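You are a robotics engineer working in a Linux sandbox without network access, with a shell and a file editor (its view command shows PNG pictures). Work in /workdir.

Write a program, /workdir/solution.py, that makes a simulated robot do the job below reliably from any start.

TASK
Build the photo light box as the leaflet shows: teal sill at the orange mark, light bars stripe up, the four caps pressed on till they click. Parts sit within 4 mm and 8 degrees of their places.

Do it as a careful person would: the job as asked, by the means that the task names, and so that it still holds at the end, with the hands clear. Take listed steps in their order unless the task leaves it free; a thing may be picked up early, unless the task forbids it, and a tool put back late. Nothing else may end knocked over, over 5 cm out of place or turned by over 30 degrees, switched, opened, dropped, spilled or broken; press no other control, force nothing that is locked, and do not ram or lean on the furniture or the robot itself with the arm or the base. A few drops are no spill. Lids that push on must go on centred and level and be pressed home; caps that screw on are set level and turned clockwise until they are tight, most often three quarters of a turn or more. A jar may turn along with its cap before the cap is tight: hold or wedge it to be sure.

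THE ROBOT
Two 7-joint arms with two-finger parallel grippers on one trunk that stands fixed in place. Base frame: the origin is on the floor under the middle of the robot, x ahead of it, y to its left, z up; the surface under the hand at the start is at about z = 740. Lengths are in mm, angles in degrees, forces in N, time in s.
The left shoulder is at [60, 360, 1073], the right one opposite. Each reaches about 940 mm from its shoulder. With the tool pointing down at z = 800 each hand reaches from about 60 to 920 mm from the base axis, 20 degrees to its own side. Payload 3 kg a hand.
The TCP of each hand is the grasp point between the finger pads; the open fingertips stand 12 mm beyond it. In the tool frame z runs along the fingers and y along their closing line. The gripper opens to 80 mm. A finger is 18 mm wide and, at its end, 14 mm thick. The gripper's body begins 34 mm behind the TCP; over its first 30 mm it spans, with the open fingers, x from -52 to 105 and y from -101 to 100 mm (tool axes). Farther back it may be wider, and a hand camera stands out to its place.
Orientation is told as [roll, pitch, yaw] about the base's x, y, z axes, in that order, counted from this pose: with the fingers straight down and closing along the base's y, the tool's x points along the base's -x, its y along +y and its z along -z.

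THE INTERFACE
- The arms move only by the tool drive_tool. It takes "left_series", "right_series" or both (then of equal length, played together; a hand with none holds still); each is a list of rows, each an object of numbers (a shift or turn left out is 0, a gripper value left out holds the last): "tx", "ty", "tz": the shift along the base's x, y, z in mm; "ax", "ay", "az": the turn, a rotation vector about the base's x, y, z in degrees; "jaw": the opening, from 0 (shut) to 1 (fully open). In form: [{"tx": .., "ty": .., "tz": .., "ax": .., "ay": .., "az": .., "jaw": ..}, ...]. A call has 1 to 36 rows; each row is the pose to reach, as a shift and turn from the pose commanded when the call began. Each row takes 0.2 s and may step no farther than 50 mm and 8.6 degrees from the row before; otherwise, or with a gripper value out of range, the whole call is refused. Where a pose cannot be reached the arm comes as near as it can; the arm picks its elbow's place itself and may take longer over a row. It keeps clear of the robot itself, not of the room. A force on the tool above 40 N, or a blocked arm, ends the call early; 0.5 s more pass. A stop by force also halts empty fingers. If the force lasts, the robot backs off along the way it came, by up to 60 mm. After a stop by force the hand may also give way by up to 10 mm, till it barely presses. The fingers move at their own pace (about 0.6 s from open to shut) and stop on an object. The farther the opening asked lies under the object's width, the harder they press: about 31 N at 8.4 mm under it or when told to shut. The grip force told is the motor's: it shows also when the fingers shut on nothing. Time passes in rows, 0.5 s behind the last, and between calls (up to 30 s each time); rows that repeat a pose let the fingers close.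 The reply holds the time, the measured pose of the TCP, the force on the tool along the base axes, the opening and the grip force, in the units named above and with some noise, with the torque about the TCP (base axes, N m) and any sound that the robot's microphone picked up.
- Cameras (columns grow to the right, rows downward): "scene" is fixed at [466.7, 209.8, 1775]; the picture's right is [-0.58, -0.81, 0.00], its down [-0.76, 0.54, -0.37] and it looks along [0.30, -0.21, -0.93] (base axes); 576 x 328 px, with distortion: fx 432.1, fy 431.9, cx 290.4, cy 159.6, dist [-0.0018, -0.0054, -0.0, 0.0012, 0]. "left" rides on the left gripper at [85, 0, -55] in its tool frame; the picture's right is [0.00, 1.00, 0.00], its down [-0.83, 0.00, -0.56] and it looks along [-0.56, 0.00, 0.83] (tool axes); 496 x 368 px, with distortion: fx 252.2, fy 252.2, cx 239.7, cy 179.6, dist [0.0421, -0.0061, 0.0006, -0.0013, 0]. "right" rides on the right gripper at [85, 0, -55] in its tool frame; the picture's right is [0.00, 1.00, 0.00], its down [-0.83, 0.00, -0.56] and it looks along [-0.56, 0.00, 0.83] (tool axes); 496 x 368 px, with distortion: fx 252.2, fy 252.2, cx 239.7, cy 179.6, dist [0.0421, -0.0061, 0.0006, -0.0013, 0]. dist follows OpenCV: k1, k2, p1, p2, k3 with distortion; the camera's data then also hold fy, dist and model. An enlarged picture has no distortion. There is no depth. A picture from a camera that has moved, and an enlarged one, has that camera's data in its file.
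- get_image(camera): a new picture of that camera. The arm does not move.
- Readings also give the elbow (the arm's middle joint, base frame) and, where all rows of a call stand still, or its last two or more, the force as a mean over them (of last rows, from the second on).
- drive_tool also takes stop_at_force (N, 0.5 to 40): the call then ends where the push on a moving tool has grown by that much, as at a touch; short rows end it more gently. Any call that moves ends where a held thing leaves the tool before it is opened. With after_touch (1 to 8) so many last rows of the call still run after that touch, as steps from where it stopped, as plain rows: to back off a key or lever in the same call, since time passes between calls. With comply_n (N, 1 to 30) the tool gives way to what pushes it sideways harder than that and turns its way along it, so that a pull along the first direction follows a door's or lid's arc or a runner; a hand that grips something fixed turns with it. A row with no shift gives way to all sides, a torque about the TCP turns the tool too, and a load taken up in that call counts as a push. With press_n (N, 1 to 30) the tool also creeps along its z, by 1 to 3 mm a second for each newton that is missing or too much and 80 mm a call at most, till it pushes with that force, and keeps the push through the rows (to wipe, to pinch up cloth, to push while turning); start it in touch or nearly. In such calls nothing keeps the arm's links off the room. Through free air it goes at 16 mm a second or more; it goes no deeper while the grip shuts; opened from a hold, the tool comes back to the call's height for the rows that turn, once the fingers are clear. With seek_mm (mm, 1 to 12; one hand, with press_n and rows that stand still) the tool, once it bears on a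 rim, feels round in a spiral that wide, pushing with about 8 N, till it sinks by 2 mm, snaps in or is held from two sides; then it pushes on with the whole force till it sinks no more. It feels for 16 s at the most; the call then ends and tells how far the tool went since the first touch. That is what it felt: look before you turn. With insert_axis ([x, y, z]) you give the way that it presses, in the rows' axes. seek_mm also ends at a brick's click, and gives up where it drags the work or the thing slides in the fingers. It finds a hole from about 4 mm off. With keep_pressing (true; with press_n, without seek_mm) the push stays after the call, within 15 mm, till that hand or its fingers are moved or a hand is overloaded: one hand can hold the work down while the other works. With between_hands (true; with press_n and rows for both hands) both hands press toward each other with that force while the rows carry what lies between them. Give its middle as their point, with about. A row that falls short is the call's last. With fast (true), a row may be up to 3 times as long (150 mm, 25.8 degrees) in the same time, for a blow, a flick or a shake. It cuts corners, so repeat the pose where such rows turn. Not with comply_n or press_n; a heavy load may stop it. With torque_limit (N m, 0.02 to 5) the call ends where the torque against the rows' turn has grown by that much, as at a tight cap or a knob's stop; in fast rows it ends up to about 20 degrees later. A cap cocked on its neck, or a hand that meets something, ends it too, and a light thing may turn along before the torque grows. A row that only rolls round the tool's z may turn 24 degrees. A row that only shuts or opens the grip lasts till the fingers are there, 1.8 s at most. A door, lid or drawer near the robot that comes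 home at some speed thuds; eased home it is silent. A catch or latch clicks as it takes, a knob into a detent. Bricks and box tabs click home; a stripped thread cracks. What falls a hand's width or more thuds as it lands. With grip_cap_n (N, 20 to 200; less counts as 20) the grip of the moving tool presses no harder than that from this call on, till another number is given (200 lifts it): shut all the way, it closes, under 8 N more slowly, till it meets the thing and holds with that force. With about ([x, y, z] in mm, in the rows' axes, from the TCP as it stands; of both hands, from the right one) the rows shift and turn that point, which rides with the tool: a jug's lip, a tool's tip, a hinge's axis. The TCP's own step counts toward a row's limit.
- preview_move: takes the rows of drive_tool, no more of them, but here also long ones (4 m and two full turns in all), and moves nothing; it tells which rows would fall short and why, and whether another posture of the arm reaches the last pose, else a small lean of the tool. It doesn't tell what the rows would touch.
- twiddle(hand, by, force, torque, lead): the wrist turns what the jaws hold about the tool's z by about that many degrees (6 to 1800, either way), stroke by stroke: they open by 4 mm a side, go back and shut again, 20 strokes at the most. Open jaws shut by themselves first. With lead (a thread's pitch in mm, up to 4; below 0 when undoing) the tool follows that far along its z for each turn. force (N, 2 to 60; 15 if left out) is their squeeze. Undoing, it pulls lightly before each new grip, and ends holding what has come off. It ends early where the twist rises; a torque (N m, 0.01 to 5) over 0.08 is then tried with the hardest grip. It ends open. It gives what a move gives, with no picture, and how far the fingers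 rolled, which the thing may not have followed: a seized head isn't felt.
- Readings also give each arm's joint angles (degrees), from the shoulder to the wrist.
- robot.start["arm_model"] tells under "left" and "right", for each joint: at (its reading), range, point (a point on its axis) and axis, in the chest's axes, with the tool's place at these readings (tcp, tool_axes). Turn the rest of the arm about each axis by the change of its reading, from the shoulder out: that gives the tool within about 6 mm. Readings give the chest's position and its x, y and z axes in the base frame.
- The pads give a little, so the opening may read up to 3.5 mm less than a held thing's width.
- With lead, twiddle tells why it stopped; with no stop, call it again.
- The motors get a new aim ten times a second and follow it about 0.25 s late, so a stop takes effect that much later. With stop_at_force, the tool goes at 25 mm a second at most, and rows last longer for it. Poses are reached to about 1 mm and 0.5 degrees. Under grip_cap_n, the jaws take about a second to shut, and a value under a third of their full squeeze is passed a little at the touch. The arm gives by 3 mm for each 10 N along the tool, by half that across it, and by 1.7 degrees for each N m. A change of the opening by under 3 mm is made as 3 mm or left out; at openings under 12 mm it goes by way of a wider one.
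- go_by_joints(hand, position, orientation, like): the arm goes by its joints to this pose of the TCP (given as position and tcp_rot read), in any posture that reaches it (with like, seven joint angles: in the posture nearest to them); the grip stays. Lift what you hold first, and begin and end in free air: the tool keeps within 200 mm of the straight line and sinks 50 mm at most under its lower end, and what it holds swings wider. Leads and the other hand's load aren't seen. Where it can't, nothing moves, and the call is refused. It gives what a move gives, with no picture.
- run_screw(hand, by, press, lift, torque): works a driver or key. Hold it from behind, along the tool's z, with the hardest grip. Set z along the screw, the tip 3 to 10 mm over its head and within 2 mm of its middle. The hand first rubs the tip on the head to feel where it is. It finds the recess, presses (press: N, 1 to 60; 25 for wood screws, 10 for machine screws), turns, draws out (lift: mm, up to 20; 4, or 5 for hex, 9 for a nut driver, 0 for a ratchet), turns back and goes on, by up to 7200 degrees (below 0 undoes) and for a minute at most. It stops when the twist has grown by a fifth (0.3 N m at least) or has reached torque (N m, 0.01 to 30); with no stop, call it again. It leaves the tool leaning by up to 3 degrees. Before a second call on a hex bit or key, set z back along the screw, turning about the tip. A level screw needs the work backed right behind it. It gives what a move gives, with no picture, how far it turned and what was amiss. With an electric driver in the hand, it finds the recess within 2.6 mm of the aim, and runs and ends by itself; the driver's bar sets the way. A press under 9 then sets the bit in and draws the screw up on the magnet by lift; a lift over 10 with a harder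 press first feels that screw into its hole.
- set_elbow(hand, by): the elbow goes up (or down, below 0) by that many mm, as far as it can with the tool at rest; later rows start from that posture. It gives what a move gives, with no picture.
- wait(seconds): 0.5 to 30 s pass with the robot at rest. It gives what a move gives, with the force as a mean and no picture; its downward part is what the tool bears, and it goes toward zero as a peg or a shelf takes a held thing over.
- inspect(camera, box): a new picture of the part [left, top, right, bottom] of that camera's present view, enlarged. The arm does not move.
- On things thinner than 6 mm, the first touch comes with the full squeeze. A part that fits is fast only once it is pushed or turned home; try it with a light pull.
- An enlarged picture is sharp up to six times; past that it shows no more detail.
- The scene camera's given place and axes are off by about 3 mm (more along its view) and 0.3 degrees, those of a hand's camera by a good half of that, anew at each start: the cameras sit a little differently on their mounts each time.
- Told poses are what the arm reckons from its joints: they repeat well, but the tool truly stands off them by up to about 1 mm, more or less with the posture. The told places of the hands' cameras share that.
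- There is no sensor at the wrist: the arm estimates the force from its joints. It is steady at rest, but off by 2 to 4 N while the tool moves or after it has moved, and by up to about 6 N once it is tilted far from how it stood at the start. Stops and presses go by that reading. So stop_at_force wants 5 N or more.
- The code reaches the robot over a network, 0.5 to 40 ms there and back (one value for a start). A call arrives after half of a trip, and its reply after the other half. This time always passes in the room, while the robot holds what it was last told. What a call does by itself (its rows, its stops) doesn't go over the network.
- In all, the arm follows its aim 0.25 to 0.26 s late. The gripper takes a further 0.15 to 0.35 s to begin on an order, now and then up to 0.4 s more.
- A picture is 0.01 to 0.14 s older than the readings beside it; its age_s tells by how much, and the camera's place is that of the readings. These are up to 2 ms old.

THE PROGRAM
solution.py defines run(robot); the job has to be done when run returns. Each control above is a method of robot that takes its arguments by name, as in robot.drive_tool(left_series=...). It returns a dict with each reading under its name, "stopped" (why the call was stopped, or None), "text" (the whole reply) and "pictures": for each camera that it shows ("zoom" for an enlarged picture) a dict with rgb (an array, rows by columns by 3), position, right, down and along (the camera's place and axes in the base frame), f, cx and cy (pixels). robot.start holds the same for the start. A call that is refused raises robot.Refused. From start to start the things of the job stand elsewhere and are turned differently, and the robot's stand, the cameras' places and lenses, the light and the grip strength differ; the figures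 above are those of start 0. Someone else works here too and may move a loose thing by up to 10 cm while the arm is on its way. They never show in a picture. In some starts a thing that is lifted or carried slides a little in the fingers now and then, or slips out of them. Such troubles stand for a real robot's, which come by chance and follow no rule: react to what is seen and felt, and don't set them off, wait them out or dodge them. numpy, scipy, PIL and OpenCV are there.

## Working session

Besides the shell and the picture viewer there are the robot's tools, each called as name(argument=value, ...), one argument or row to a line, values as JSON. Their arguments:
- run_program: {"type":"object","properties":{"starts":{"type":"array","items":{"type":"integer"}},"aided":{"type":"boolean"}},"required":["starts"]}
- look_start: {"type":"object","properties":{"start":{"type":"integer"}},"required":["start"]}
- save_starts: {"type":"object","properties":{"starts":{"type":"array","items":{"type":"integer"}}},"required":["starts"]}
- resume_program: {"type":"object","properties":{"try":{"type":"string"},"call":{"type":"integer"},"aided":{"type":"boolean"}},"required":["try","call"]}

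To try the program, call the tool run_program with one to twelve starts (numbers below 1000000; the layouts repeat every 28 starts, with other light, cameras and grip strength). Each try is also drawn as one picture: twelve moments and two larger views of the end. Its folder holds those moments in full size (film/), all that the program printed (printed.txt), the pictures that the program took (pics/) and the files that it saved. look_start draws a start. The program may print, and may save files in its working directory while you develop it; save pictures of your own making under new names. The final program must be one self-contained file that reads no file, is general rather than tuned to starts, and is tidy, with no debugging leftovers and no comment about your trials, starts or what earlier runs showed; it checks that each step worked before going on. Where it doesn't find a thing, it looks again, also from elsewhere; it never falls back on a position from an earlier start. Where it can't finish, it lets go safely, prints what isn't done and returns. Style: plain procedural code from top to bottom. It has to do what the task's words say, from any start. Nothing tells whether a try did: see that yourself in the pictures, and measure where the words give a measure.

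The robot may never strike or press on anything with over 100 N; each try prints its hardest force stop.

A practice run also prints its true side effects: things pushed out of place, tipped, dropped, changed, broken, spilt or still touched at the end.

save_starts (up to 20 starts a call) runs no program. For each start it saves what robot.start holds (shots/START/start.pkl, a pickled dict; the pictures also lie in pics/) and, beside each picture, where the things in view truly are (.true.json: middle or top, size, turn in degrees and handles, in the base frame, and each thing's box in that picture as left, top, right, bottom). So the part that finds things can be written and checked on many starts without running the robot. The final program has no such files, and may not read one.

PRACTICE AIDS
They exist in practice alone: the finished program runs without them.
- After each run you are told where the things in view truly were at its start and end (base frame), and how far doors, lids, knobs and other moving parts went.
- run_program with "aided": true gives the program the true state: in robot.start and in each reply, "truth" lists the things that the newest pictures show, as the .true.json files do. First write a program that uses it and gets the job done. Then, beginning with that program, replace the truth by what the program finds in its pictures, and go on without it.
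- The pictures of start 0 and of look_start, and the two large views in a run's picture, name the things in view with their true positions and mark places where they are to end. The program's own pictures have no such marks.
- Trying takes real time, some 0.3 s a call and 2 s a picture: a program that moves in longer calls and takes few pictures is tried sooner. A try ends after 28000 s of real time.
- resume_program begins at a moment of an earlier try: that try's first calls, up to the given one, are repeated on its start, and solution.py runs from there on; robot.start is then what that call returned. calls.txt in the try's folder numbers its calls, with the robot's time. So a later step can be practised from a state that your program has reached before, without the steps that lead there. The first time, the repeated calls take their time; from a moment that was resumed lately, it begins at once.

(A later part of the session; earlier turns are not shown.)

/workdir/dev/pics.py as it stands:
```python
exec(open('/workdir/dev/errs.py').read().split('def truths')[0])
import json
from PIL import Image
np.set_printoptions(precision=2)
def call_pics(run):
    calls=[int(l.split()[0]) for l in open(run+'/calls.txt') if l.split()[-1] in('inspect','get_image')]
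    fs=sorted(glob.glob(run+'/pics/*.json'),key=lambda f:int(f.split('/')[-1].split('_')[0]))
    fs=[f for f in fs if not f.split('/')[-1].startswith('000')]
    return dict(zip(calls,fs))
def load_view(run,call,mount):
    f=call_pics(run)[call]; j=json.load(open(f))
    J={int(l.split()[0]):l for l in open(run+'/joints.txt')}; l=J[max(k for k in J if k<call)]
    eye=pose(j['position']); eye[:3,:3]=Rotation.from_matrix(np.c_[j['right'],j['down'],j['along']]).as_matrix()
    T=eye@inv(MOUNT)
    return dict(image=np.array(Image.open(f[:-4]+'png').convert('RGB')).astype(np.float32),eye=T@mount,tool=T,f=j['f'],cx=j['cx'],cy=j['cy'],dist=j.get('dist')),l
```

run_program(
  starts=[3000,3001,3002,3003,3004,3005,3006,3007,3008,3009,3010,3011],
)

```text
start 3000: the program ran to its end; ended at 1340 s after 1034 calls; force stops 0; side effects: none; picture: runs/075_start3000/film.png
truly, at the start (base frame, mm): light box base middle [709.0, -96.0, 762.0], turned -89.0 degrees; show plinth middle [569.0, 108.0, 757.0], turned -92.0 degrees; grooved post middle [856.0, 73.0, 827.0], turned -94.0 degrees; grooved post middle [855.0, -248.0, 827.0], turned -90.0 degrees; grooved post middle [786.0, 77.0, 827.0], turned -94.0 degrees; grooved post middle [785.0, -248.0, 827.0], turned -90.0 degrees; backdrop panel middle [869.0, 239.0, 800.0], turned -94.0 degrees; diffuser panel middle [815.0, 243.0, 800.0], turned -94.0 degrees; diffuser panel middle [760.0, 247.0, 800.0], turned -94.0 degrees; front sill middle [708.0, 250.0, 762.0], turned -94.0 degrees; side rail middle [658.0, 232.0, 760.0], turned -94.0 degrees; light bar middle [647.0, -360.0, 761.0], turned -90.0 degrees; side rail middle [606.0, 236.0, 760.0], turned -94.0 degrees; light bar middle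 [595.0, -360.0, 761.0], turned -90.0 degrees; diffuser roof middle [812.0, -405.0, 761.0], turned -90.0 degrees; corner cap middle [753.0, -284.0, 755.0], turned -142.0 degrees
truly, at the end (base frame, mm): light box base middle [656.0, -59.0, 762.0], turned -92.0 degrees; show plinth middle [656.0, -59.0, 783.0], turned -128.0 degrees; grooved post middle [583.0, 17.0, 825.0], turned -92.0 degrees; grooved post middle [733.0, 14.0, 825.0], turned -92.0 degrees; grooved post middle [579.0, -132.0, 825.0], turned -91.0 degrees; backdrop panel middle [731.0, -62.0, 824.0], turned -92.0 degrees; diffuser panel middle [658.0, 15.0, 824.0], turned -1.0 degrees; diffuser panel middle [654.0, -135.0, 824.0], turned -2.0 degrees; front sill middle [581.0, -58.0, 786.0], turned -92.0 degrees; side rail middle [658.0, 15.0, 882.0], turned -1.0 degrees; light bar middle [580.0, -57.0, 891.0], turned -91.0 degrees; side rail middle [653.0, -135.0, 882.0], turned -1.0 degrees; light bar middle [730.0, -62.0, 891.0], turned -91.0 degrees; diffuser roof middle [654.0, -60.0, 894.0], turned -91.0 degrees; corner cap middle [733.0, 14.0, 903.0], turned -118.0 degrees; corner cap middle [579.0, -132.0, 903.0], turned -99.0 degrees
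Trying again: the bar slipped out of the fingers.
Trying again: the bar slipped out of the fingers.
Trying again: the bar slipped out of the fingers.
Trying again: the roof slipped out of the fingers.
The light box is built.

start 3001: the program ran to its end; ended at 942 s after 817 calls; force stops 0; side effects: none; picture: runs/075_start3001/film.png
truly, at the start (base frame, mm): light box base middle [649.0, 391.0, 762.0], turned -40.0 degrees; show plinth middle [500.0, 494.0, 759.0], turned -51.0 degrees; grooved post middle [623.0, 580.0, 827.0], turned -51.0 degrees; grooved post middle [863.0, 352.0, 827.0], turned -50.0 degrees; grooved post middle [569.0, 535.0, 827.0], turned -51.0 degrees; grooved post middle [810.0, 307.0, 827.0], turned -50.0 degrees; backdrop panel middle [518.0, 710.0, 800.0], turned -51.0 degrees; diffuser panel middle [476.0, 675.0, 800.0], turned -51.0 degrees; diffuser panel middle [434.0, 640.0, 800.0], turned -51.0 degrees; front sill middle [393.0, 607.0, 762.0], turned -51.0 degrees; side rail middle [370.0, 560.0, 760.0], turned -51.0 degrees; light bar middle [777.0, 132.0, 761.0], turned -50.0 degrees; side rail middle [330.0, 527.0, 760.0], turned -51.0 degrees; light bar middle [737.0, 99.0, 761.0], turned -50.0 degrees; diffuser roof middle [932.0, 205.0, 761.0], turned -50.0 degrees; corner cap middle [798.0, 246.0, 755.0], turned -46.0 degrees
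truly, at the end (base frame, mm): light box base middle [649.0, 391.0, 762.0], turned -40.0 degrees; grooved post middle [755.0, 400.0, 826.0], turned -130.0 degrees; grooved post middle [544.0, 383.0, 825.0], turned -130.0 degrees; grooved post middle [641.0, 497.0, 825.0], turned -40.0 degrees; grooved post middle [658.0, 286.0, 825.0], turned -130.0 degrees; diffuser panel middle [593.0, 440.0, 824.0], turned 50.0 degrees; diffuser panel middle [707.0, 343.0, 824.0], turned 50.0 degrees; front sill middle [601.0, 334.0, 786.0], turned -40.0 degrees; side rail middle [593.0, 439.0, 882.0], turned 50.0 degrees; light bar middle [601.0, 334.0, 891.0], turned -40.0 degrees; side rail middle [707.0, 343.0, 882.0], turned 50.0 degrees; light bar middle [698.0, 448.0, 891.0], turned -40.0 degrees; diffuser roof middle [650.0, 391.0, 894.0], turned -40.0 degrees; corner cap middle [755.0, 400.0, 903.0], turned -40.0 degrees; corner cap middle [641.0, 497.0, 903.0], turned -71.0 degrees; corner cap middle [658.0, 286.0, 903.0], turned -114.0 degrees
Trying again: the cap is not where it was.
The light box is built.

start 3002: the program ran to its end; ended at 1259 s after 1012 calls; force stops 0; side effects: none; picture: runs/075_start3002/film.png
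truly, at the start (base frame, mm): light box base middle [745.0, -36.0, 762.0], turned 82.0 degrees; show plinth middle [746.0, 156.0, 759.0], turned -93.0 degrees; grooved post middle [895.0, 136.0, 827.0], turned -93.0 degrees; grooved post middle [905.0, -198.0, 827.0], turned -90.0 degrees; grooved post middle [825.0, 140.0, 827.0], turned -93.0 degrees; grooved post middle [835.0, -198.0, 827.0], turned -90.0 degrees; backdrop panel middle [906.0, 303.0, 800.0], turned -93.0 degrees; diffuser panel middle [852.0, 306.0, 800.0], turned -93.0 degrees; diffuser panel middle [797.0, 309.0, 800.0], turned -93.0 degrees; front sill middle [745.0, 312.0, 762.0], turned -93.0 degrees; side rail middle [695.0, 294.0, 760.0], turned -93.0 degrees; light bar middle [697.0, -310.0, 761.0], turned -90.0 degrees; side rail middle [643.0, 296.0, 760.0], turned -93.0 degrees; light bar middle [645.0, -310.0, 761.0], turned -90.0 degrees; diffuser roof middle [862.0, -355.0, 761.0], turned -90.0 degrees; corner cap middle [792.0, -197.0, 755.0], turned 179.0 degrees
truly, at the end (base frame, mm): light box base middle [699.0, -1.0, 762.0], turned 81.0 degrees; show plinth middle [699.0, -1.0, 783.0], turned -122.0 degrees; grooved post middle [613.0, -63.0, 825.0], turned -99.0 degrees; grooved post middle [637.0, 85.0, 826.0], turned -9.0 degrees; grooved post middle [784.0, 62.0, 826.0], turned -99.0 degrees; backdrop panel middle [625.0, 11.0, 824.0], turned -99.0 degrees; diffuser panel middle [688.0, -74.0, 824.0], turned -9.0 degrees; diffuser panel middle [711.0, 73.0, 824.0], turned -9.0 degrees; front sill middle [773.0, -12.0, 786.0], turned 81.0 degrees; side rail middle [687.0, -75.0, 882.0], turned -9.0 degrees; light bar middle [625.0, 11.0, 891.0], turned -99.0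 degrees; side rail middle [710.0, 73.0, 882.0], turned -9.0 degrees; light bar middle [773.0, -13.0, 891.0], turned -98.0 degrees; diffuser roof middle [699.0, 0.0, 894.0], turned -99.0 degrees; corner cap middle [613.0, -63.0, 903.0], turned -135.0 degrees; corner cap middle [761.0, -86.0, 903.0], turned -57.0 degrees
Trying again: the post did not go in.
Trying again: the post did not go in.
Trying again: the post did not go in.
Trying again: the post did not go in.
Trying again: the post did not go in.
Trying again: the post did not go in.
Trying again: the post did not go in.
Trying again: the post did not go in.
The light box is built.

start 3003: the program ran to its end; ended at 924 s after 765 calls; force stops 0; side effects: none; picture: runs/075_start3003/film.png
truly, at the start (base frame, mm): light box base middle [764.0, -91.0, 762.0], turned -92.0 degrees; show plinth middle [578.0, 97.0, 759.0], turned 112.0 degrees; grooved post middle [829.0, 71.0, 827.0], turned -96.0 degrees; grooved post middle [856.0, -262.0, 827.0], turned -91.0 degrees; grooved post middle [759.0, 78.0, 827.0], turned -96.0 degrees; grooved post middle [786.0, -261.0, 827.0], turned -91.0 degrees; backdrop panel middle [848.0, 237.0, 800.0], turned -96.0 degrees; diffuser panel middle [793.0, 242.0, 800.0], turned -96.0 degrees; diffuser panel middle [739.0, 248.0, 800.0], turned -96.0 degrees; front sill middle [687.0, 253.0, 762.0], turned -96.0 degrees; side rail middle [637.0, 237.0, 760.0], turned -96.0 degrees; light bar middle [646.0, -370.0, 761.0], turned -91.0 degrees; side rail middle [585.0, 242.0, 760.0], turned -96.0 degrees; light bar middle [594.0, -369.0, 761.0], turned -91.0 degrees; diffuser roof middle [810.0, -418.0, 761.0], turned -91.0 degrees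; corner cap middle [725.0, -279.0, 755.0], turned 95.0 degrees
truly, at the end (base frame, mm): light box base middle [624.0, -54.0, 762.0], turned -84.0 degrees; show plinth middle [624.0, -53.0, 783.0], turned 101.0 degrees; grooved post middle [541.0, 13.0, 826.0], turned -84.0 degrees; grooved post middle [557.0, -136.0, 825.0], turned -84.0 degrees; grooved post middle [690.0, 29.0, 826.0], turned -84.0 degrees; grooved post middle [706.0, -120.0, 825.0], turned -84.0 degrees; backdrop panel middle [699.0, -46.0, 824.0], turned -84.0 degrees; diffuser panel middle [616.0, 21.0, 824.0], turned 6.0 degrees; diffuser panel middle [632.0, -128.0, 824.0], turned 6.0 degrees; front sill middle [550.0, -61.0, 786.0], turned -84.0 degrees; side rail middle [616.0, 21.0, 882.0], turned 6.0 degrees; light bar middle [549.0, -61.0, 891.0], turned 96.0 degrees; side rail middle [632.0, -127.0, 882.0], turned 6.0 degrees; light bar middle [698.0, -46.0, 891.0], turned 96.0 degrees; diffuser roof middle [624.0, -53.0, 894.0], turned -83.0 degrees; corner cap middle [541.0, 13.0, 903.0], turned 132.0 degrees
The light box is built.

start 3004: the program ran to its end; ended at 906 s after 766 calls; force stops 0; side effects: none; picture: runs/075_start3004/film.png
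truly, at the start (base frame, mm): light box base middle [757.0, -51.0, 762.0], turned -85.0 degrees; show plinth middle [676.0, 154.0, 759.0], turned 60.0 degrees; grooved post middle [889.0, 131.0, 827.0], turned -96.0 degrees; grooved post middle [886.0, -200.0, 827.0], turned -88.0 degrees; grooved post middle [819.0, 138.0, 827.0], turned -96.0 degrees; grooved post middle [816.0, -203.0, 827.0], turned -88.0 degrees; backdrop panel middle [908.0, 297.0, 800.0], turned -96.0 degrees; diffuser panel middle [853.0, 302.0, 800.0], turned -96.0 degrees; diffuser panel middle [798.0, 308.0, 800.0], turned -96.0 degrees; front sill middle [747.0, 313.0, 762.0], turned -96.0 degrees; side rail middle [697.0, 297.0, 760.0], turned -96.0 degrees; light bar middle [683.0, -321.0, 761.0], turned -88.0 degrees; side rail middle [645.0, 303.0, 760.0], turned -96.0 degrees; light bar middle [631.0, -323.0, 761.0], turned -88.0 degrees; diffuser roof middle [850.0, -358.0, 761.0], turned -88.0 degrees; corner cap middle [752.0, -241.0, 755.0], turned 60.0 degrees
truly, at the end (base frame, mm): light box base middle [689.0, -3.0, 762.0], turned -83.0 degrees; show plinth middle [689.0, -4.0, 783.0], turned 75.0 degrees; grooved post middle [605.0, 62.0, 826.0], turned -83.0 degrees; grooved post middle [624.0, -87.0, 826.0], turned -83.0 degrees; grooved post middle [773.0, -68.0, 826.0], turned -83.0 degrees; backdrop panel middle [764.0, 6.0, 824.0], turned 97.0 degrees; diffuser panel middle [680.0, 71.0, 824.0], turned -173.0 degrees; diffuser panel middle [699.0, -77.0, 824.0], turned -173.0 degrees; front sill middle [615.0, -12.0, 786.0], turned 98.0 degrees; side rail middle [679.0, 71.0, 882.0], turned -173.0 degrees; light bar middle [763.0, 6.0, 891.0], turned -83.0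 degrees; side rail middle [699.0, -78.0, 882.0], turned -173.0 degrees; light bar middle [615.0, -13.0, 891.0], turned -83.0 degrees; diffuser roof middle [688.0, -3.0, 894.0], turned -83.0 degrees; corner cap middle [605.0, 62.0, 903.0], turned 89.0 degrees; corner cap middle [625.0, -87.0, 903.0], turned -145.0 degrees
The light box is built.

start 3005: the program ran to its end; ended at 948 s after 791 calls; force stops 0; side effects: none; picture: runs/075_start3005/film.png
truly, at the start (base frame, mm): light box base middle [758.0, -90.0, 762.0], turned 88.0 degrees; show plinth middle [591.0, 69.0, 757.0], turned 59.0 degrees; grooved post middle [879.0, 72.0, 827.0], turned -88.0 degrees; grooved post middle [846.0, -251.0, 827.0], turned -91.0 degrees; grooved post middle [809.0, 70.0, 827.0], turned -88.0 degrees; grooved post middle [776.0, -249.0, 827.0], turned -91.0 degrees; backdrop panel middle [875.0, 239.0, 800.0], turned -88.0 degrees; diffuser panel middle [820.0, 237.0, 800.0], turned -88.0 degrees; diffuser panel middle [765.0, 235.0, 800.0], turned -88.0 degrees; front sill middle [713.0, 233.0, 762.0], turned -88.0 degrees; side rail middle [666.0, 210.0, 760.0], turned -88.0 degrees; light bar middle [635.0, -358.0, 761.0], turned -91.0 degrees; side rail middle [614.0, 208.0, 760.0], turned -88.0 degrees; light bar middle [583.0, -356.0, 761.0], turned -91.0 degrees; diffuser roof middle [794.0, -486.0, 757.0], turned -85.0 degrees; corner cap middle [708.0, -292.0, 755.0], turned -91.0 degrees
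truly, at the end (base frame, mm): light box base middle [641.0, -83.0, 762.0], turned 88.0 degrees; show plinth middle [641.0, -83.0, 783.0], turned 43.0 degrees; grooved post middle [569.0, -4.0, 826.0], turned -92.0 degrees; grooved post middle [563.0, -155.0, 825.0], turned -92.0 degrees; grooved post middle [712.0, -161.0, 825.0], turned -92.0 degrees; backdrop panel middle [566.0, -80.0, 824.0], turned -92.0 degrees; diffuser panel middle [644.0, -8.0, 824.0], turned -2.0 degrees; diffuser panel middle [638.0, -157.0, 824.0], turned -3.0 degrees; front sill middle [715.0, -86.0, 786.0], turned -92.0 degrees; side rail middle [643.0, -8.0, 882.0], turned -3.0 degrees; light bar middle [566.0, -79.0, 891.0], turned -93.0 degrees; side rail middle [637.0, -157.0, 882.0], turned -2.0 degrees; light bar middle [715.0, -85.0, 891.0], turned -92.0 degrees; diffuser roof middle [641.0, -82.0, 894.0], turned -93.0 degrees; corner cap middle [563.0, -155.0, 903.0], turned -67.0 degrees; corner cap middle [569.0, -4.0, 903.0], turned -62.0 degrees
Trying again: the base is not where it was.
The light box is built.

start 3006: the program ran to its end; ended at 926 s after 773 calls; force stops 0; side effects: none; picture: runs/075_start3006/film.png
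truly, at the start (base frame, mm): light box base middle [690.0, 20.0, 762.0], turned -94.0 degrees; show plinth middle [563.0, 236.0, 758.0], turned 74.0 degrees; grooved post middle [844.0, 194.0, 827.0], turned -96.0 degrees; grooved post middle [838.0, -159.0, 827.0], turned -87.0 degrees; grooved post middle [774.0, 201.0, 827.0], turned -96.0 degrees; grooved post middle [768.0, -163.0, 827.0], turned -87.0 degrees; backdrop panel middle [863.0, 360.0, 800.0], turned -96.0 degrees; diffuser panel middle [809.0, 365.0, 800.0], turned -96.0 degrees; diffuser panel middle [754.0, 371.0, 800.0], turned -96.0 degrees; front sill middle [702.0, 377.0, 762.0], turned -96.0 degrees; side rail middle [652.0, 361.0, 760.0], turned -96.0 degrees; light bar middle [636.0, -282.0, 761.0], turned -87.0 degrees; side rail middle [601.0, 366.0, 760.0], turned -96.0 degrees; light bar middle [584.0, -285.0, 761.0], turned -87.0 degrees; diffuser roof middle [803.0, -318.0, 761.0], turned -87.0 degrees; corner cap middle [703.0, -210.0, 755.0], turned -22.0 degrees
truly, at the end (base frame, mm): light box base middle [651.0, 3.0, 762.0], turned -93.0 degrees; show plinth middle [651.0, 2.0, 783.0], turned 30.0 degrees; grooved post middle [581.0, 82.0, 825.0], turned -93.0 degrees; grooved post middle [572.0, -68.0, 825.0], turned -93.0 degrees; grooved post middle [730.0, 73.0, 825.0], turned -93.0 degrees; grooved post middle [721.0, -77.0, 826.0], turned -93.0 degrees; backdrop panel middle [726.0, -2.0, 824.0], turned 87.0 degrees; diffuser panel middle [647.0, -72.0, 824.0], turned 177.0 degrees; diffuser panel middle [656.0, 78.0, 824.0], turned 177.0 degrees; front sill middle [576.0, 8.0, 786.0], turned 87.0 degrees; side rail middle [647.0, -72.0, 882.0], turned 176.0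 degrees; light bar middle [576.0, 7.0, 891.0], turned -93.0 degrees; side rail middle [656.0, 77.0, 882.0], turned 176.0 degrees; light bar middle [726.0, -2.0, 891.0], turned -93.0 degrees; diffuser roof middle [651.0, 3.0, 894.0], turned -93.0 degrees; corner cap middle [721.0, -77.0, 903.0], turned -8.0 degrees
The light box is built.

start 3007: the program ran to its end; ended at 1019 s after 833 calls; force stops 0; side effects: none; picture: runs/075_start3007/film.png
truly, at the start (base frame, mm): light box base middle [753.0, -151.0, 762.0], turned -92.0 degrees; show plinth middle [575.0, 65.0, 757.0], turned 37.0 degrees; grooved post middle [862.0, 34.0, 827.0], turned -94.0 degrees; grooved post middle [861.0, -305.0, 827.0], turned -90.0 degrees; grooved post middle [792.0, 39.0, 827.0], turned -94.0 degrees; grooved post middle [791.0, -305.0, 827.0], turned -90.0 degrees; backdrop panel middle [877.0, 200.0, 800.0], turned -94.0 degrees; diffuser panel middle [822.0, 204.0, 800.0], turned -94.0 degrees; diffuser panel middle [767.0, 209.0, 800.0], turned -94.0 degrees; front sill middle [715.0, 213.0, 762.0], turned -94.0 degrees; side rail middle [666.0, 195.0, 760.0], turned -94.0 degrees; light bar middle [653.0, -418.0, 761.0], turned -90.0 degrees; side rail middle [614.0, 200.0, 760.0], turned -94.0 degrees; light bar middle [601.0, -418.0, 761.0], turned -90.0 degrees; diffuser roof middle [818.0, -462.0, 761.0], turned -90.0 degrees; corner cap middle [708.0, -318.0, 755.0], turned -90.0 degrees
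truly, at the end (base frame, mm): light box base middle [657.0, -94.0, 762.0], turned -87.0 degrees; show plinth middle [657.0, -93.0, 783.0], turned -4.0 degrees; grooved post middle [578.0, -23.0, 825.0], turned -87.0 degrees; grooved post middle [728.0, -15.0, 825.0], turned -87.0 degrees; grooved post middle [587.0, -173.0, 826.0], turned -177.0 degrees; grooved post middle [736.0, -164.0, 826.0], turned -87.0 degrees; backdrop panel middle [733.0, -89.0, 824.0], turned -87.0 degrees; diffuser panel middle [654.0, -19.0, 824.0], turned 3.0 degrees; diffuser panel middle [662.0, -169.0, 824.0], turned 3.0 degrees; front sill middle [583.0, -98.0, 786.0], turned -87.0 degrees; side rail middle [653.0, -18.0, 882.0], turned 3.0 degrees; light bar middle [582.0, -98.0, 891.0], turned 93.0 degrees; side rail middle [661.0, -169.0, 882.0], turned -177.0 degrees; light bar middle [731.0, -89.0, 891.0], turned 93.0 degrees; diffuser roof middle [657.0, -93.0, 894.0], turned -86.0 degrees; corner cap middle [578.0, -23.0, 903.0], turned -39.0 degrees
Trying again: the diffuser is not where it was.
The light box is built.

start 3008: the program ran to its end; ended at 1944 s after 1470 calls; force stops 0; side effects: none; picture: runs/075_start3008/film.png
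truly, at the start (base frame, mm): light box base middle [749.0, 10.0, 762.0], turned -87.0 degrees; show plinth middle [650.0, 228.0, 759.0], turned 52.0 degrees; grooved post middle [840.0, 195.0, 827.0], turned -99.0 degrees; grooved post middle [842.0, -159.0, 827.0], turned -86.0 degrees; grooved post middle [771.0, 206.0, 827.0], turned -99.0 degrees; grooved post middle [772.0, -164.0, 827.0], turned -86.0 degrees; backdrop panel middle [868.0, 360.0, 800.0], turned -99.0 degrees; diffuser panel middle [813.0, 368.0, 800.0], turned -99.0 degrees; diffuser panel middle [759.0, 377.0, 800.0], turned -99.0 degrees; front sill middle [707.0, 385.0, 762.0], turned -99.0 degrees; side rail middle [657.0, 371.0, 760.0], turned -99.0 degrees; light bar middle [641.0, -284.0, 761.0], turned -86.0 degrees; side rail middle [605.0, 379.0, 760.0], turned -99.0 degrees; light bar middle [589.0, -288.0, 761.0], turned -86.0 degrees; diffuser roof middle [809.0, -319.0, 761.0], turned -86.0 degrees; corner cap middle [792.0, -200.0, 755.0], turned 19.0 degrees
truly, at the end (base frame, mm): light box base middle [651.0, 1.0, 762.0], turned -83.0 degrees; show plinth middle [652.0, 0.0, 783.0], turned 10.0 degrees; grooved post middle [585.0, -82.0, 825.0], turned -174.0 degrees; grooved post middle [568.0, 67.0, 825.0], turned -84.0 degrees; grooved post middle [734.0, -65.0, 826.0], turned -84.0 degrees; backdrop panel middle [726.0, 9.0, 824.0], turned 96.0 degrees; diffuser panel middle [644.0, 75.0, 824.0], turned -173.0 degrees; diffuser panel middle [661.0, -73.0, 824.0], turned -173.0 degrees; front sill middle [577.0, -8.0, 786.0], turned 97.0 degrees; side rail middle [642.0, 75.0, 882.0], turned -173.0 degrees; light bar middle [577.0, -8.0, 891.0], turned -83.0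 degrees; side rail middle [660.0, -74.0, 882.0], turned -173.0 degrees; light bar middle [726.0, 10.0, 891.0], turned -84.0 degrees; diffuser roof middle [652.0, 1.0, 894.0], turned -83.0 degrees; corner cap middle [568.0, 67.0, 903.0], turned 94.0 degrees; corner cap middle [585.0, -82.0, 903.0], turned -43.0 degrees
Trying again: the plinth is not where it was.
Trying again: the post slipped out of the fingers.
Trying again: the sill is not where it was.
Trying again: the sill is not where it was.
Trying again: the sill did not go in.
Trying again: the bar slipped out of the fingers.
The light box is built.

start 3009: the program ran to its end; ended at 2807 s after 2180 calls; force stops 0; side effects: lightbox cap2 on the floor; picture: runs/075_start3009/film.png
truly, at the start (base frame, mm): light box base middle [689.0, -88.0, 762.0], turned -97.0 degrees; show plinth middle [719.0, 117.0, 759.0], turned -158.0 degrees; grooved post middle [849.0, 67.0, 827.0], turned -90.0 degrees; grooved post middle [832.0, -264.0, 827.0], turned -88.0 degrees; grooved post middle [779.0, 67.0, 827.0], turned -90.0 degrees; grooved post middle [762.0, -267.0, 827.0], turned -88.0 degrees; backdrop panel middle [851.0, 234.0, 800.0], turned -90.0 degrees; diffuser panel middle [796.0, 234.0, 800.0], turned -90.0 degrees; diffuser panel middle [741.0, 235.0, 800.0], turned -90.0 degrees; front sill middle [689.0, 235.0, 762.0], turned -90.0 degrees; side rail middle [641.0, 214.0, 760.0], turned -90.0 degrees; light bar middle [628.0, -384.0, 761.0], turned -88.0 degrees; side rail middle [589.0, 214.0, 760.0], turned -90.0 degrees; light bar middle [576.0, -386.0, 761.0], turned -88.0 degrees; diffuser roof middle [795.0, -423.0, 761.0], turned -88.0 degrees; corner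 cap middle [714.0, -277.0, 755.0], turned -159.0 degrees
truly, at the end (base frame, mm): light box base middle [640.0, -79.0, 762.0], turned -99.0 degrees; show plinth middle [640.0, -80.0, 783.0], turned 161.0 degrees; grooved post middle [554.0, -141.0, 825.0], turned -99.0 degrees; grooved post middle [702.0, -165.0, 825.0], turned -99.0 degrees; grooved post middle [578.0, 7.0, 825.0], turned -99.0 degrees; grooved post middle [726.0, -17.0, 826.0], turned -99.0 degrees; backdrop panel middle [714.0, -91.0, 824.0], turned -99.0 degrees; diffuser panel middle [628.0, -153.0, 824.0], turned -9.0 degrees; diffuser panel middle [653.0, -5.0, 824.0], turned -9.0 degrees; front sill middle [566.0, -67.0, 786.0], turned -99.0 degrees; side rail middle [652.0, -6.0, 882.0], turned -9.0 degrees; light bar middle [566.0, -67.0, 891.0], turned 81.0 degrees; side rail middle [628.0, -154.0, 882.0], turned -9.0 degrees; light bar middle [714.0, -91.0, 891.0], turned 81.0 degrees; diffuser roof middle [795.0, -423.0, 761.0], turned -88.0 degrees; corner cap middle [714.0, -277.0, 755.0], turned -159.0 degrees
Trying again: the post slipped out of the fingers.
Trying again: the diffuser slipped out of the fingers.
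Trying again: the rail slipped out of the fingers.
Trying again: the cap slipped out of the fingers.
Trying again: the cap was not found.
Trying again: the cap was not found.
Trying again: the cap was not found.
Trying again: the cap was not found.
Trying again: the cap was not found.
Trying again: the cap was not found.
Trying again: the cap was not found.
Trying again: the cap was not found.
Trying again: the cap was not found.
Trying again: the cap was not found.
Trying again: the cap was not found.
Stopped, as the cap was not found. Not yet in place: cap, roof.

start 3010: the program ran to its end; ended at 979 s after 822 calls; force stops 0; side effects: none; picture: runs/075_start3010/film.png
truly, at the start (base frame, mm): light box base middle [717.0, -42.0, 762.0], turned -82.0 degrees; show plinth middle [678.0, 171.0, 759.0], turned 21.0 degrees; grooved post middle [842.0, 144.0, 827.0], turned -97.0 degrees; grooved post middle [834.0, -207.0, 827.0], turned -85.0 degrees; grooved post middle [773.0, 153.0, 827.0], turned -97.0 degrees; grooved post middle [764.0, -212.0, 827.0], turned -85.0 degrees; backdrop panel middle [865.0, 310.0, 800.0], turned -97.0 degrees; diffuser panel middle [810.0, 317.0, 800.0], turned -97.0 degrees; diffuser panel middle [756.0, 323.0, 800.0], turned -97.0 degrees; front sill middle [704.0, 330.0, 762.0], turned -97.0 degrees; side rail middle [654.0, 315.0, 760.0], turned -97.0 degrees; light bar middle [636.0, -336.0, 761.0], turned -85.0 degrees; side rail middle [602.0, 321.0, 760.0], turned -97.0 degrees; light bar middle [584.0, -340.0, 761.0], turned -85.0 degrees; diffuser roof middle [804.0, -367.0, 761.0], turned -85.0 degrees; corner cap middle [675.0, -222.0, 755.0], turned -91.0 degrees
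truly, at the end (base frame, mm): light box base middle [649.0, -3.0, 762.0], turned -82.0 degrees; show plinth middle [649.0, -3.0, 783.0], turned -3.0 degrees; grooved post middle [565.0, 61.0, 826.0], turned -82.0 degrees; grooved post middle [585.0, -88.0, 825.0], turned -82.0 degrees; grooved post middle [734.0, -67.0, 825.0], turned -82.0 degrees; backdrop panel middle [724.0, 8.0, 824.0], turned 98.0 degrees; diffuser panel middle [639.0, 71.0, 824.0], turned -172.0 degrees; diffuser panel middle [660.0, -78.0, 824.0], turned -172.0 degrees; front sill middle [576.0, -14.0, 786.0], turned 98.0 degrees; side rail middle [639.0, 71.0, 882.0], turned -172.0 degrees; light bar middle [575.0, -14.0, 891.0], turned 98.0 degrees; side rail middle [660.0, -78.0, 882.0], turned -172.0 degrees; light bar middle [723.0, 7.0, 891.0], turned 98.0 degrees; diffuser roof middle [649.0, -3.0, 894.0], turned -82.0 degrees; corner cap middle [586.0, -88.0, 903.0], turned -45.0 degrees; corner cap middle [565.0, 61.0, 903.0], turned 147.0 degrees
Trying again: the rail slipped out of the fingers.
The light box is built.

start 3011: the program ran to its end; ended at 1036 s after 829 calls; force stops 0; side effects: none; picture: runs/075_start3011/film.png
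truly, at the start (base frame, mm): light box base middle [714.0, -84.0, 762.0], turned -83.0 degrees; show plinth middle [725.0, 87.0, 759.0], turned 84.0 degrees; grooved post middle [850.0, 76.0, 827.0], turned -95.0 degrees; grooved post middle [855.0, -248.0, 827.0], turned -90.0 degrees; grooved post middle [781.0, 82.0, 827.0], turned -95.0 degrees; grooved post middle [785.0, -248.0, 827.0], turned -90.0 degrees; backdrop panel middle [868.0, 242.0, 800.0], turned -95.0 degrees; diffuser panel middle [814.0, 247.0, 800.0], turned -95.0 degrees; diffuser panel middle [759.0, 252.0, 800.0], turned -95.0 degrees; front sill middle [707.0, 257.0, 762.0], turned -95.0 degrees; side rail middle [657.0, 241.0, 760.0], turned -95.0 degrees; light bar middle [647.0, -360.0, 761.0], turned -90.0 degrees; side rail middle [605.0, 246.0, 760.0], turned -95.0 degrees; light bar middle [595.0, -360.0, 761.0], turned -90.0 degrees; diffuser roof middle [812.0, -405.0, 761.0], turned -90.0 degrees; corner cap middle [729.0, -292.0, 755.0], turned -57.0 degrees
truly, at the end (base frame, mm): light box base middle [650.0, -71.0, 762.0], turned -81.0 degrees; show plinth middle [650.0, -71.0, 783.0], turned -161.0 degrees; grooved post middle [564.0, -9.0, 825.0], turned -171.0 degrees; grooved post middle [588.0, -157.0, 825.0], turned -81.0 degrees; grooved post middle [736.0, -132.0, 825.0], turned -81.0 degrees; backdrop panel middle [724.0, -58.0, 824.0], turned -81.0 degrees; diffuser panel middle [663.0, -144.0, 824.0], turned 10.0 degrees; diffuser panel middle [638.0, 4.0, 824.0], turned 10.0 degrees; front sill middle [576.0, -83.0, 786.0], turned -81.0 degrees; side rail middle [638.0, 3.0, 882.0], turned 10.0 degrees; light bar middle [576.0, -83.0, 891.0], turned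 100.0 degrees; side rail middle [662.0, -145.0, 882.0], turned 10.0 degrees; light bar middle [724.0, -59.0, 891.0], turned 100.0 degrees; diffuser roof middle [650.0, -71.0, 894.0], turned -80.0 degrees; corner cap middle [712.0, 16.0, 903.0], turned -33.0 degrees; corner cap middle [588.0, -157.0, 903.0], turned -34.0 degrees
Trying again: the cap is not where it was.
The light box is built.
```

```bash
cd /workdir && cat dev/ends.py; python3 dev/ends.py 075; ls runs/075_start3002 runs/075_start3002/film; wc -l runs/075_start3002/calls.txt; ls runs/075_start3002/pics | wc -l
```

```text
import sys,glob,cv2,numpy as np,os
ims=[]
for d in sorted(glob.glob(f'/workdir/runs/{sys.argv[1]}_*'),key=lambda d:int(d.split('start')[-1])):
    f=sorted(glob.glob(d+'/pics/*.png'),key=lambda f:int(os.path.basename(f).split('_')[0]))[-1]
    im=cv2.resize(cv2.imread(f),(496,368)); cv2.putText(im,d.split('_')[-1]+' '+os.path.basename(f),(4,16),0,0.55,(255,0,255),2); ims.append(im)
n=4; ims+=[ims[0]*0]*(-len(ims)%n)
cv2.imwrite('/tmp/e.png',np.vstack([np.hstack(ims[i:i+n]) for i in range(0,len(ims),n)]))
runs/075_start3002:
calls.txt
film
film.png
pics
printed.txt
solution.py

runs/075_start3002/film:
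00_0s.png
01_46s.png
02_86s.png
03_124s.png
04_177s.png
05_246s.png
06_415s.png
07_606s.png
08_789s.png
09_932s.png
10_1091s.png
11_1259s.png
1012 runs/075_start3002/calls.txt
550
```

View /tmp/e.png

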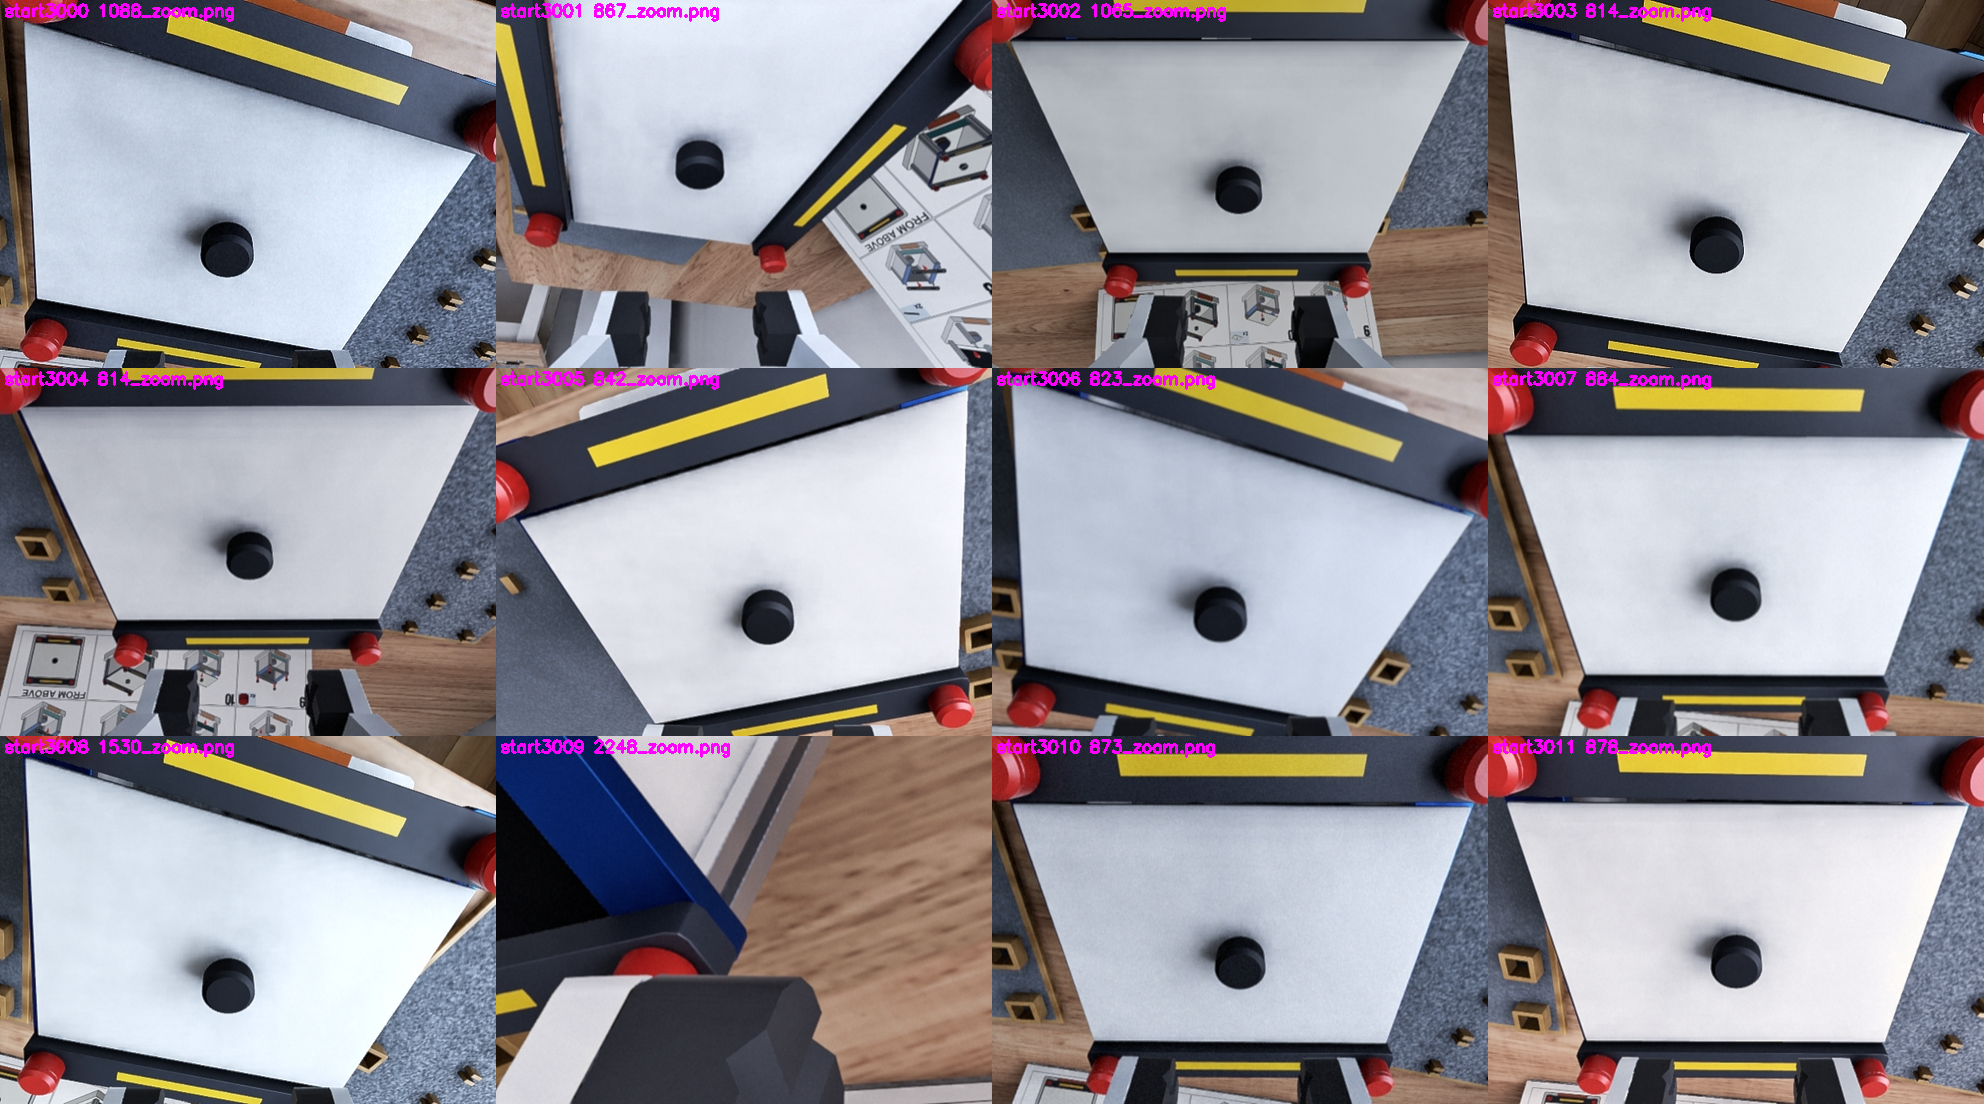

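```bash
cd /workdir && sed -n '95,400p' runs/075_start3002/calls.txt | awk '{printf "%s:%s:%s ", $1,$2,substr($4,1,4)} NR%12==0{print ""}' | head -30; cat dev/callpics.py; ls runs/075_start3002/pics/*.png | sed 's/.*\///' | sort -n | sed -n '50,140p' | tr '\n' ' '
```

```text
95:94.1:driv 96:94.1:prev 97:98.2:driv 98:98.2:prev 99:101.9:driv 100:101.9:insp 101:102.0:prev 102:102.9:driv 103:104.0:driv 104:105.7:driv 105:105.7:insp 106:107.8:driv 
107:109.8:driv 108:109.9:insp 109:110.3:prev 110:114.2:driv 111:115.2:wait 112:115.2:insp 113:115.4:prev 114:117.1:driv 115:117.1:insp 116:118.9:driv 117:122.6:driv 118:124.2:driv 
119:125.8:driv 120:126.8:wait 121:126.8:insp 122:128.3:driv 123:128.4:prev 124:131.7:driv 125:131.7:insp 126:131.9:prev 127:132.8:driv 128:133.9:driv 129:135.4:driv 130:135.4:insp 
131:137.0:driv 132:139.1:driv 133:139.2:insp 134:139.2:insp 135:140.0:prev 136:141.7:driv 137:142.7:wait 138:142.7:insp 139:142.8:insp 140:142.9:prev 141:144.0:driv 142:144.0:insp 
143:144.0:insp 144:147.1:driv 145:148.0:driv 146:148.9:driv 147:149.8:driv 148:150.7:driv 149:151.6:driv 150:152.5:driv 151:153.4:driv 152:158.0:driv 153:159.1:driv 154:160.6:driv 
155:161.6:wait 156:161.6:insp 157:162.9:driv 158:163.0:prev 159:166.9:driv 160:166.9:prev 161:170.2:driv 162:170.2:insp 163:170.3:prev 164:171.2:driv 165:172.3:driv 166:173.2:driv 
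167:174.9:driv 168:174.9:insp 169:176.6:driv 170:178.7:driv 171:178.7:insp 172:178.7:insp 173:179.6:prev 174:181.7:driv 175:182.7:wait 176:182.7:insp 177:182.8:insp 178:182.8:prev 
179:183.9:driv 180:183.9:insp 181:183.9:insp 182:187.0:driv 183:191.3:driv 184:192.8:driv 185:194.3:driv 186:195.3:wait 187:195.3:insp 188:196.4:driv 189:196.5:prev 190:198.4:driv 
191:198.4:insp 192:198.5:prev 193:199.4:driv 194:200.5:driv 195:201.4:driv 196:202.3:driv 197:203.2:driv 198:204.9:driv 199:204.9:get_ 200:206.6:driv 201:208.7:driv 202:208.7:get_ 
203:208.7:insp 204:209.6:prev 205:217.3:driv 206:218.2:driv 207:219.2:wait 208:219.2:insp 209:219.3:insp 210:219.3:prev 211:220.6:driv 212:220.7:get_ 213:220.7:insp 214:223.7:driv 
215:224.6:driv 216:225.5:driv 217:226.4:driv 218:228.3:driv 219:229.4:driv 220:231.4:wait 221:233.5:driv 222:233.5:prev 223:234.8:driv 224:235.8:wait 225:235.8:insp 226:235.9:insp 
227:236.0:prev 228:237.3:driv 229:237.3:get_ 230:237.3:insp 231:241.4:driv 232:243.4:driv 233:244.5:driv 234:246.5:wait 235:248.6:driv 236:248.6:prev 237:249.9:driv 238:250.9:wait 
239:250.9:insp 240:251.0:insp 241:251.1:prev 242:252.4:driv 243:252.4:get_ 244:252.4:insp 245:256.5:driv 246:257.4:driv 247:258.3:driv 248:259.2:driv 249:260.1:driv 250:261.0:driv 
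251:261.9:driv 252:262.8:driv 253:263.7:driv 254:265.7:driv 255:266.8:driv 256:268.8:wait 257:270.9:driv 258:271.0:prev 259:272.3:driv 260:273.3:wait 261:273.3:insp 262:273.4:insp 
263:273.4:prev 264:274.5:driv 265:274.5:get_ 266:274.6:insp 267:278.7:driv 268:279.6:driv 269:280.5:driv 270:281.4:driv 271:282.3:driv 272:284.3:driv 273:285.4:driv 274:287.4:wait 
275:289.5:driv 276:289.5:prev 277:296.8:driv 278:301.3:driv 279:302.6:driv 280:304.5:driv 281:304.5:prev 282:307.4:driv 283:308.9:driv 284:309.9:wait 285:309.9:insp 286:309.9:prev 
287:313.0:driv 288:314.0:wait 289:314.0:insp 290:314.0:prev 291:317.1:driv 292:318.1:wait 293:318.1:insp 294:336.2:prev 295:337.1:driv 296:338.1:wait 297:338.1:insp 298:338.2:insp 
299:338.2:insp 300:338.2:insp 301:338.2:prev 302:341.3:driv 303:342.3:wait 304:342.3:insp 305:342.3:insp 306:342.3:insp 307:342.3:insp 308:342.3:prev 309:345.4:driv 310:346.4:wait 
311:346.4:insp 312:346.5:insp 313:346.5:insp 314:346.5:insp 315:370.8:driv 316:370.9:prev 317:374.4:driv 318:374.4:insp 319:374.5:prev 320:376.8:driv 321:377.9:driv 322:379.6:driv 
323:379.6:get_ 324:381.4:driv 325:383.5:driv 326:383.5:get_ 327:383.5:insp 328:384.4:prev 329:392.1:driv 330:394.0:driv 331:395.0:wait 332:395.0:insp 333:395.1:insp 334:395.1:prev 
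335:396.4:driv 336:396.4:get_ 337:396.4:insp 338:399.5:driv 339:401.6:driv 340:402.7:driv 341:404.7:wait 342:406.8:driv 343:406.8:prev 344:408.1:driv 345:409.1:wait 346:409.1:insp 
347:409.2:insp 348:409.3:prev 349:410.6:driv 350:410.6:get_ 351:410.6:insp 352:414.9:driv 353:415.8:driv 354:416.7:driv 355:417.6:driv 356:419.6:driv 357:420.7:driv 358:422.7:wait 
359:424.8:driv 360:424.8:prev 361:426.1:driv 362:427.1:wait 363:427.1:insp 364:427.2:insp 365:427.3:prev 366:428.6:driv 367:428.6:get_ 368:428.6:insp 369:432.9:driv 370:433.8:driv 
371:435.9:driv 372:437.0:driv 373:439.0:wait 374:441.1:driv 375:441.1:prev 376:442.4:driv 377:443.4:wait 378:443.4:insp 379:443.5:insp 380:443.6:prev 381:444.9:driv 382:444.9:get_ 
383:444.9:insp 384:449.2:driv 385:450.1:driv 386:451.9:driv 387:453.0:driv 388:455.0:wait 389:457.1:driv 390:457.2:prev 391:464.9:driv 392:467.6:driv 393:471.9:driv 394:473.0:driv 
395:474.9:driv 396:474.9:prev 397:478.4:driv 398:479.9:driv 399:480.9:wait 400:480.9:insp exec(open('/workdir/dev/pics.py').read())
ims=[]
for a in sys.argv[2:]:
    r,c=a.split(':'); P=call_pics('/workdir/runs/'+r); c=max(k for k in P if k<=int(c))
    im=cv2.imread(P[c][:-4]+'png'); im=cv2.resize(im,(496,368)); cv2.putText(im,f'{r} {c}',(4,14),0,0.5,(255,0,255),1); ims.append(im)
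n=int(sys.argv[1]); ims+=[ims[0]*0]*(-len(ims)%n)
cv2.imwrite('/tmp/m.png',np.vstack([np.hstack(ims[i:i+n]) for i in range(0,len(ims),n)]))
158_zoom.png 159_zoom.png 162_zoom.png 163_zoom.png 178_zoom.png 185_zoom.png 191_zoom.png 195_zoom.png 196_zoom.png 200_zoom.png 201_zoom.png 204_zoom.png 205_zoom.png 212_zoom.png 217_zoom.png 225_right.png 228_right.png 229_zoom.png 235_zoom.png 236_zoom.png 240_right.png 241_zoom.png 254_zoom.png 255_zoom.png 258_right.png 259_zoom.png 269_zoom.png 270_zoom.png 273_right.png 274_zoom.png 292_zoom.png 293_zoom.png 297_right.png 298_zoom.png 319_zoom.png 323_zoom.png 327_zoom.png 332_zoom.png 333_zoom.png 334_zoom.png 335_zoom.png 339_zoom.png 340_zoom.png 341_zoom.png 342_zoom.png 346_zoom.png 347_zoom.png 348_zoom.png 349_zoom.png 354_zoom.png 359_right.png 362_right.png 363_zoom.png 369_zoom.png 370_zoom.png 373_right.png 374_zoom.png 383_zoom.png 384_zoom.png 387_right.png 388_zoom.png 401_zoom.png 402_zoom.png 405_right.png 406_zoom.png 417_zoom.png 418_zoom.png 421_right.png 422_zoom.png 440_zoom.png 444_zoom.png 448_zoom.png 453_zoom.png 454_zoom.png 455_zoom.png 456_zoom.png 460_zoom.png 461_zoom.png 462_zoom.png 463_zoom.png 467_zoom.png 468_zoom.png 469_zoom.png 470_zoom.png 475_zoom.png 481_zoom.png 484_zoom.png 485_zoom.png 489_zoom.png 490_zoom.png 493_zoom.png 
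```

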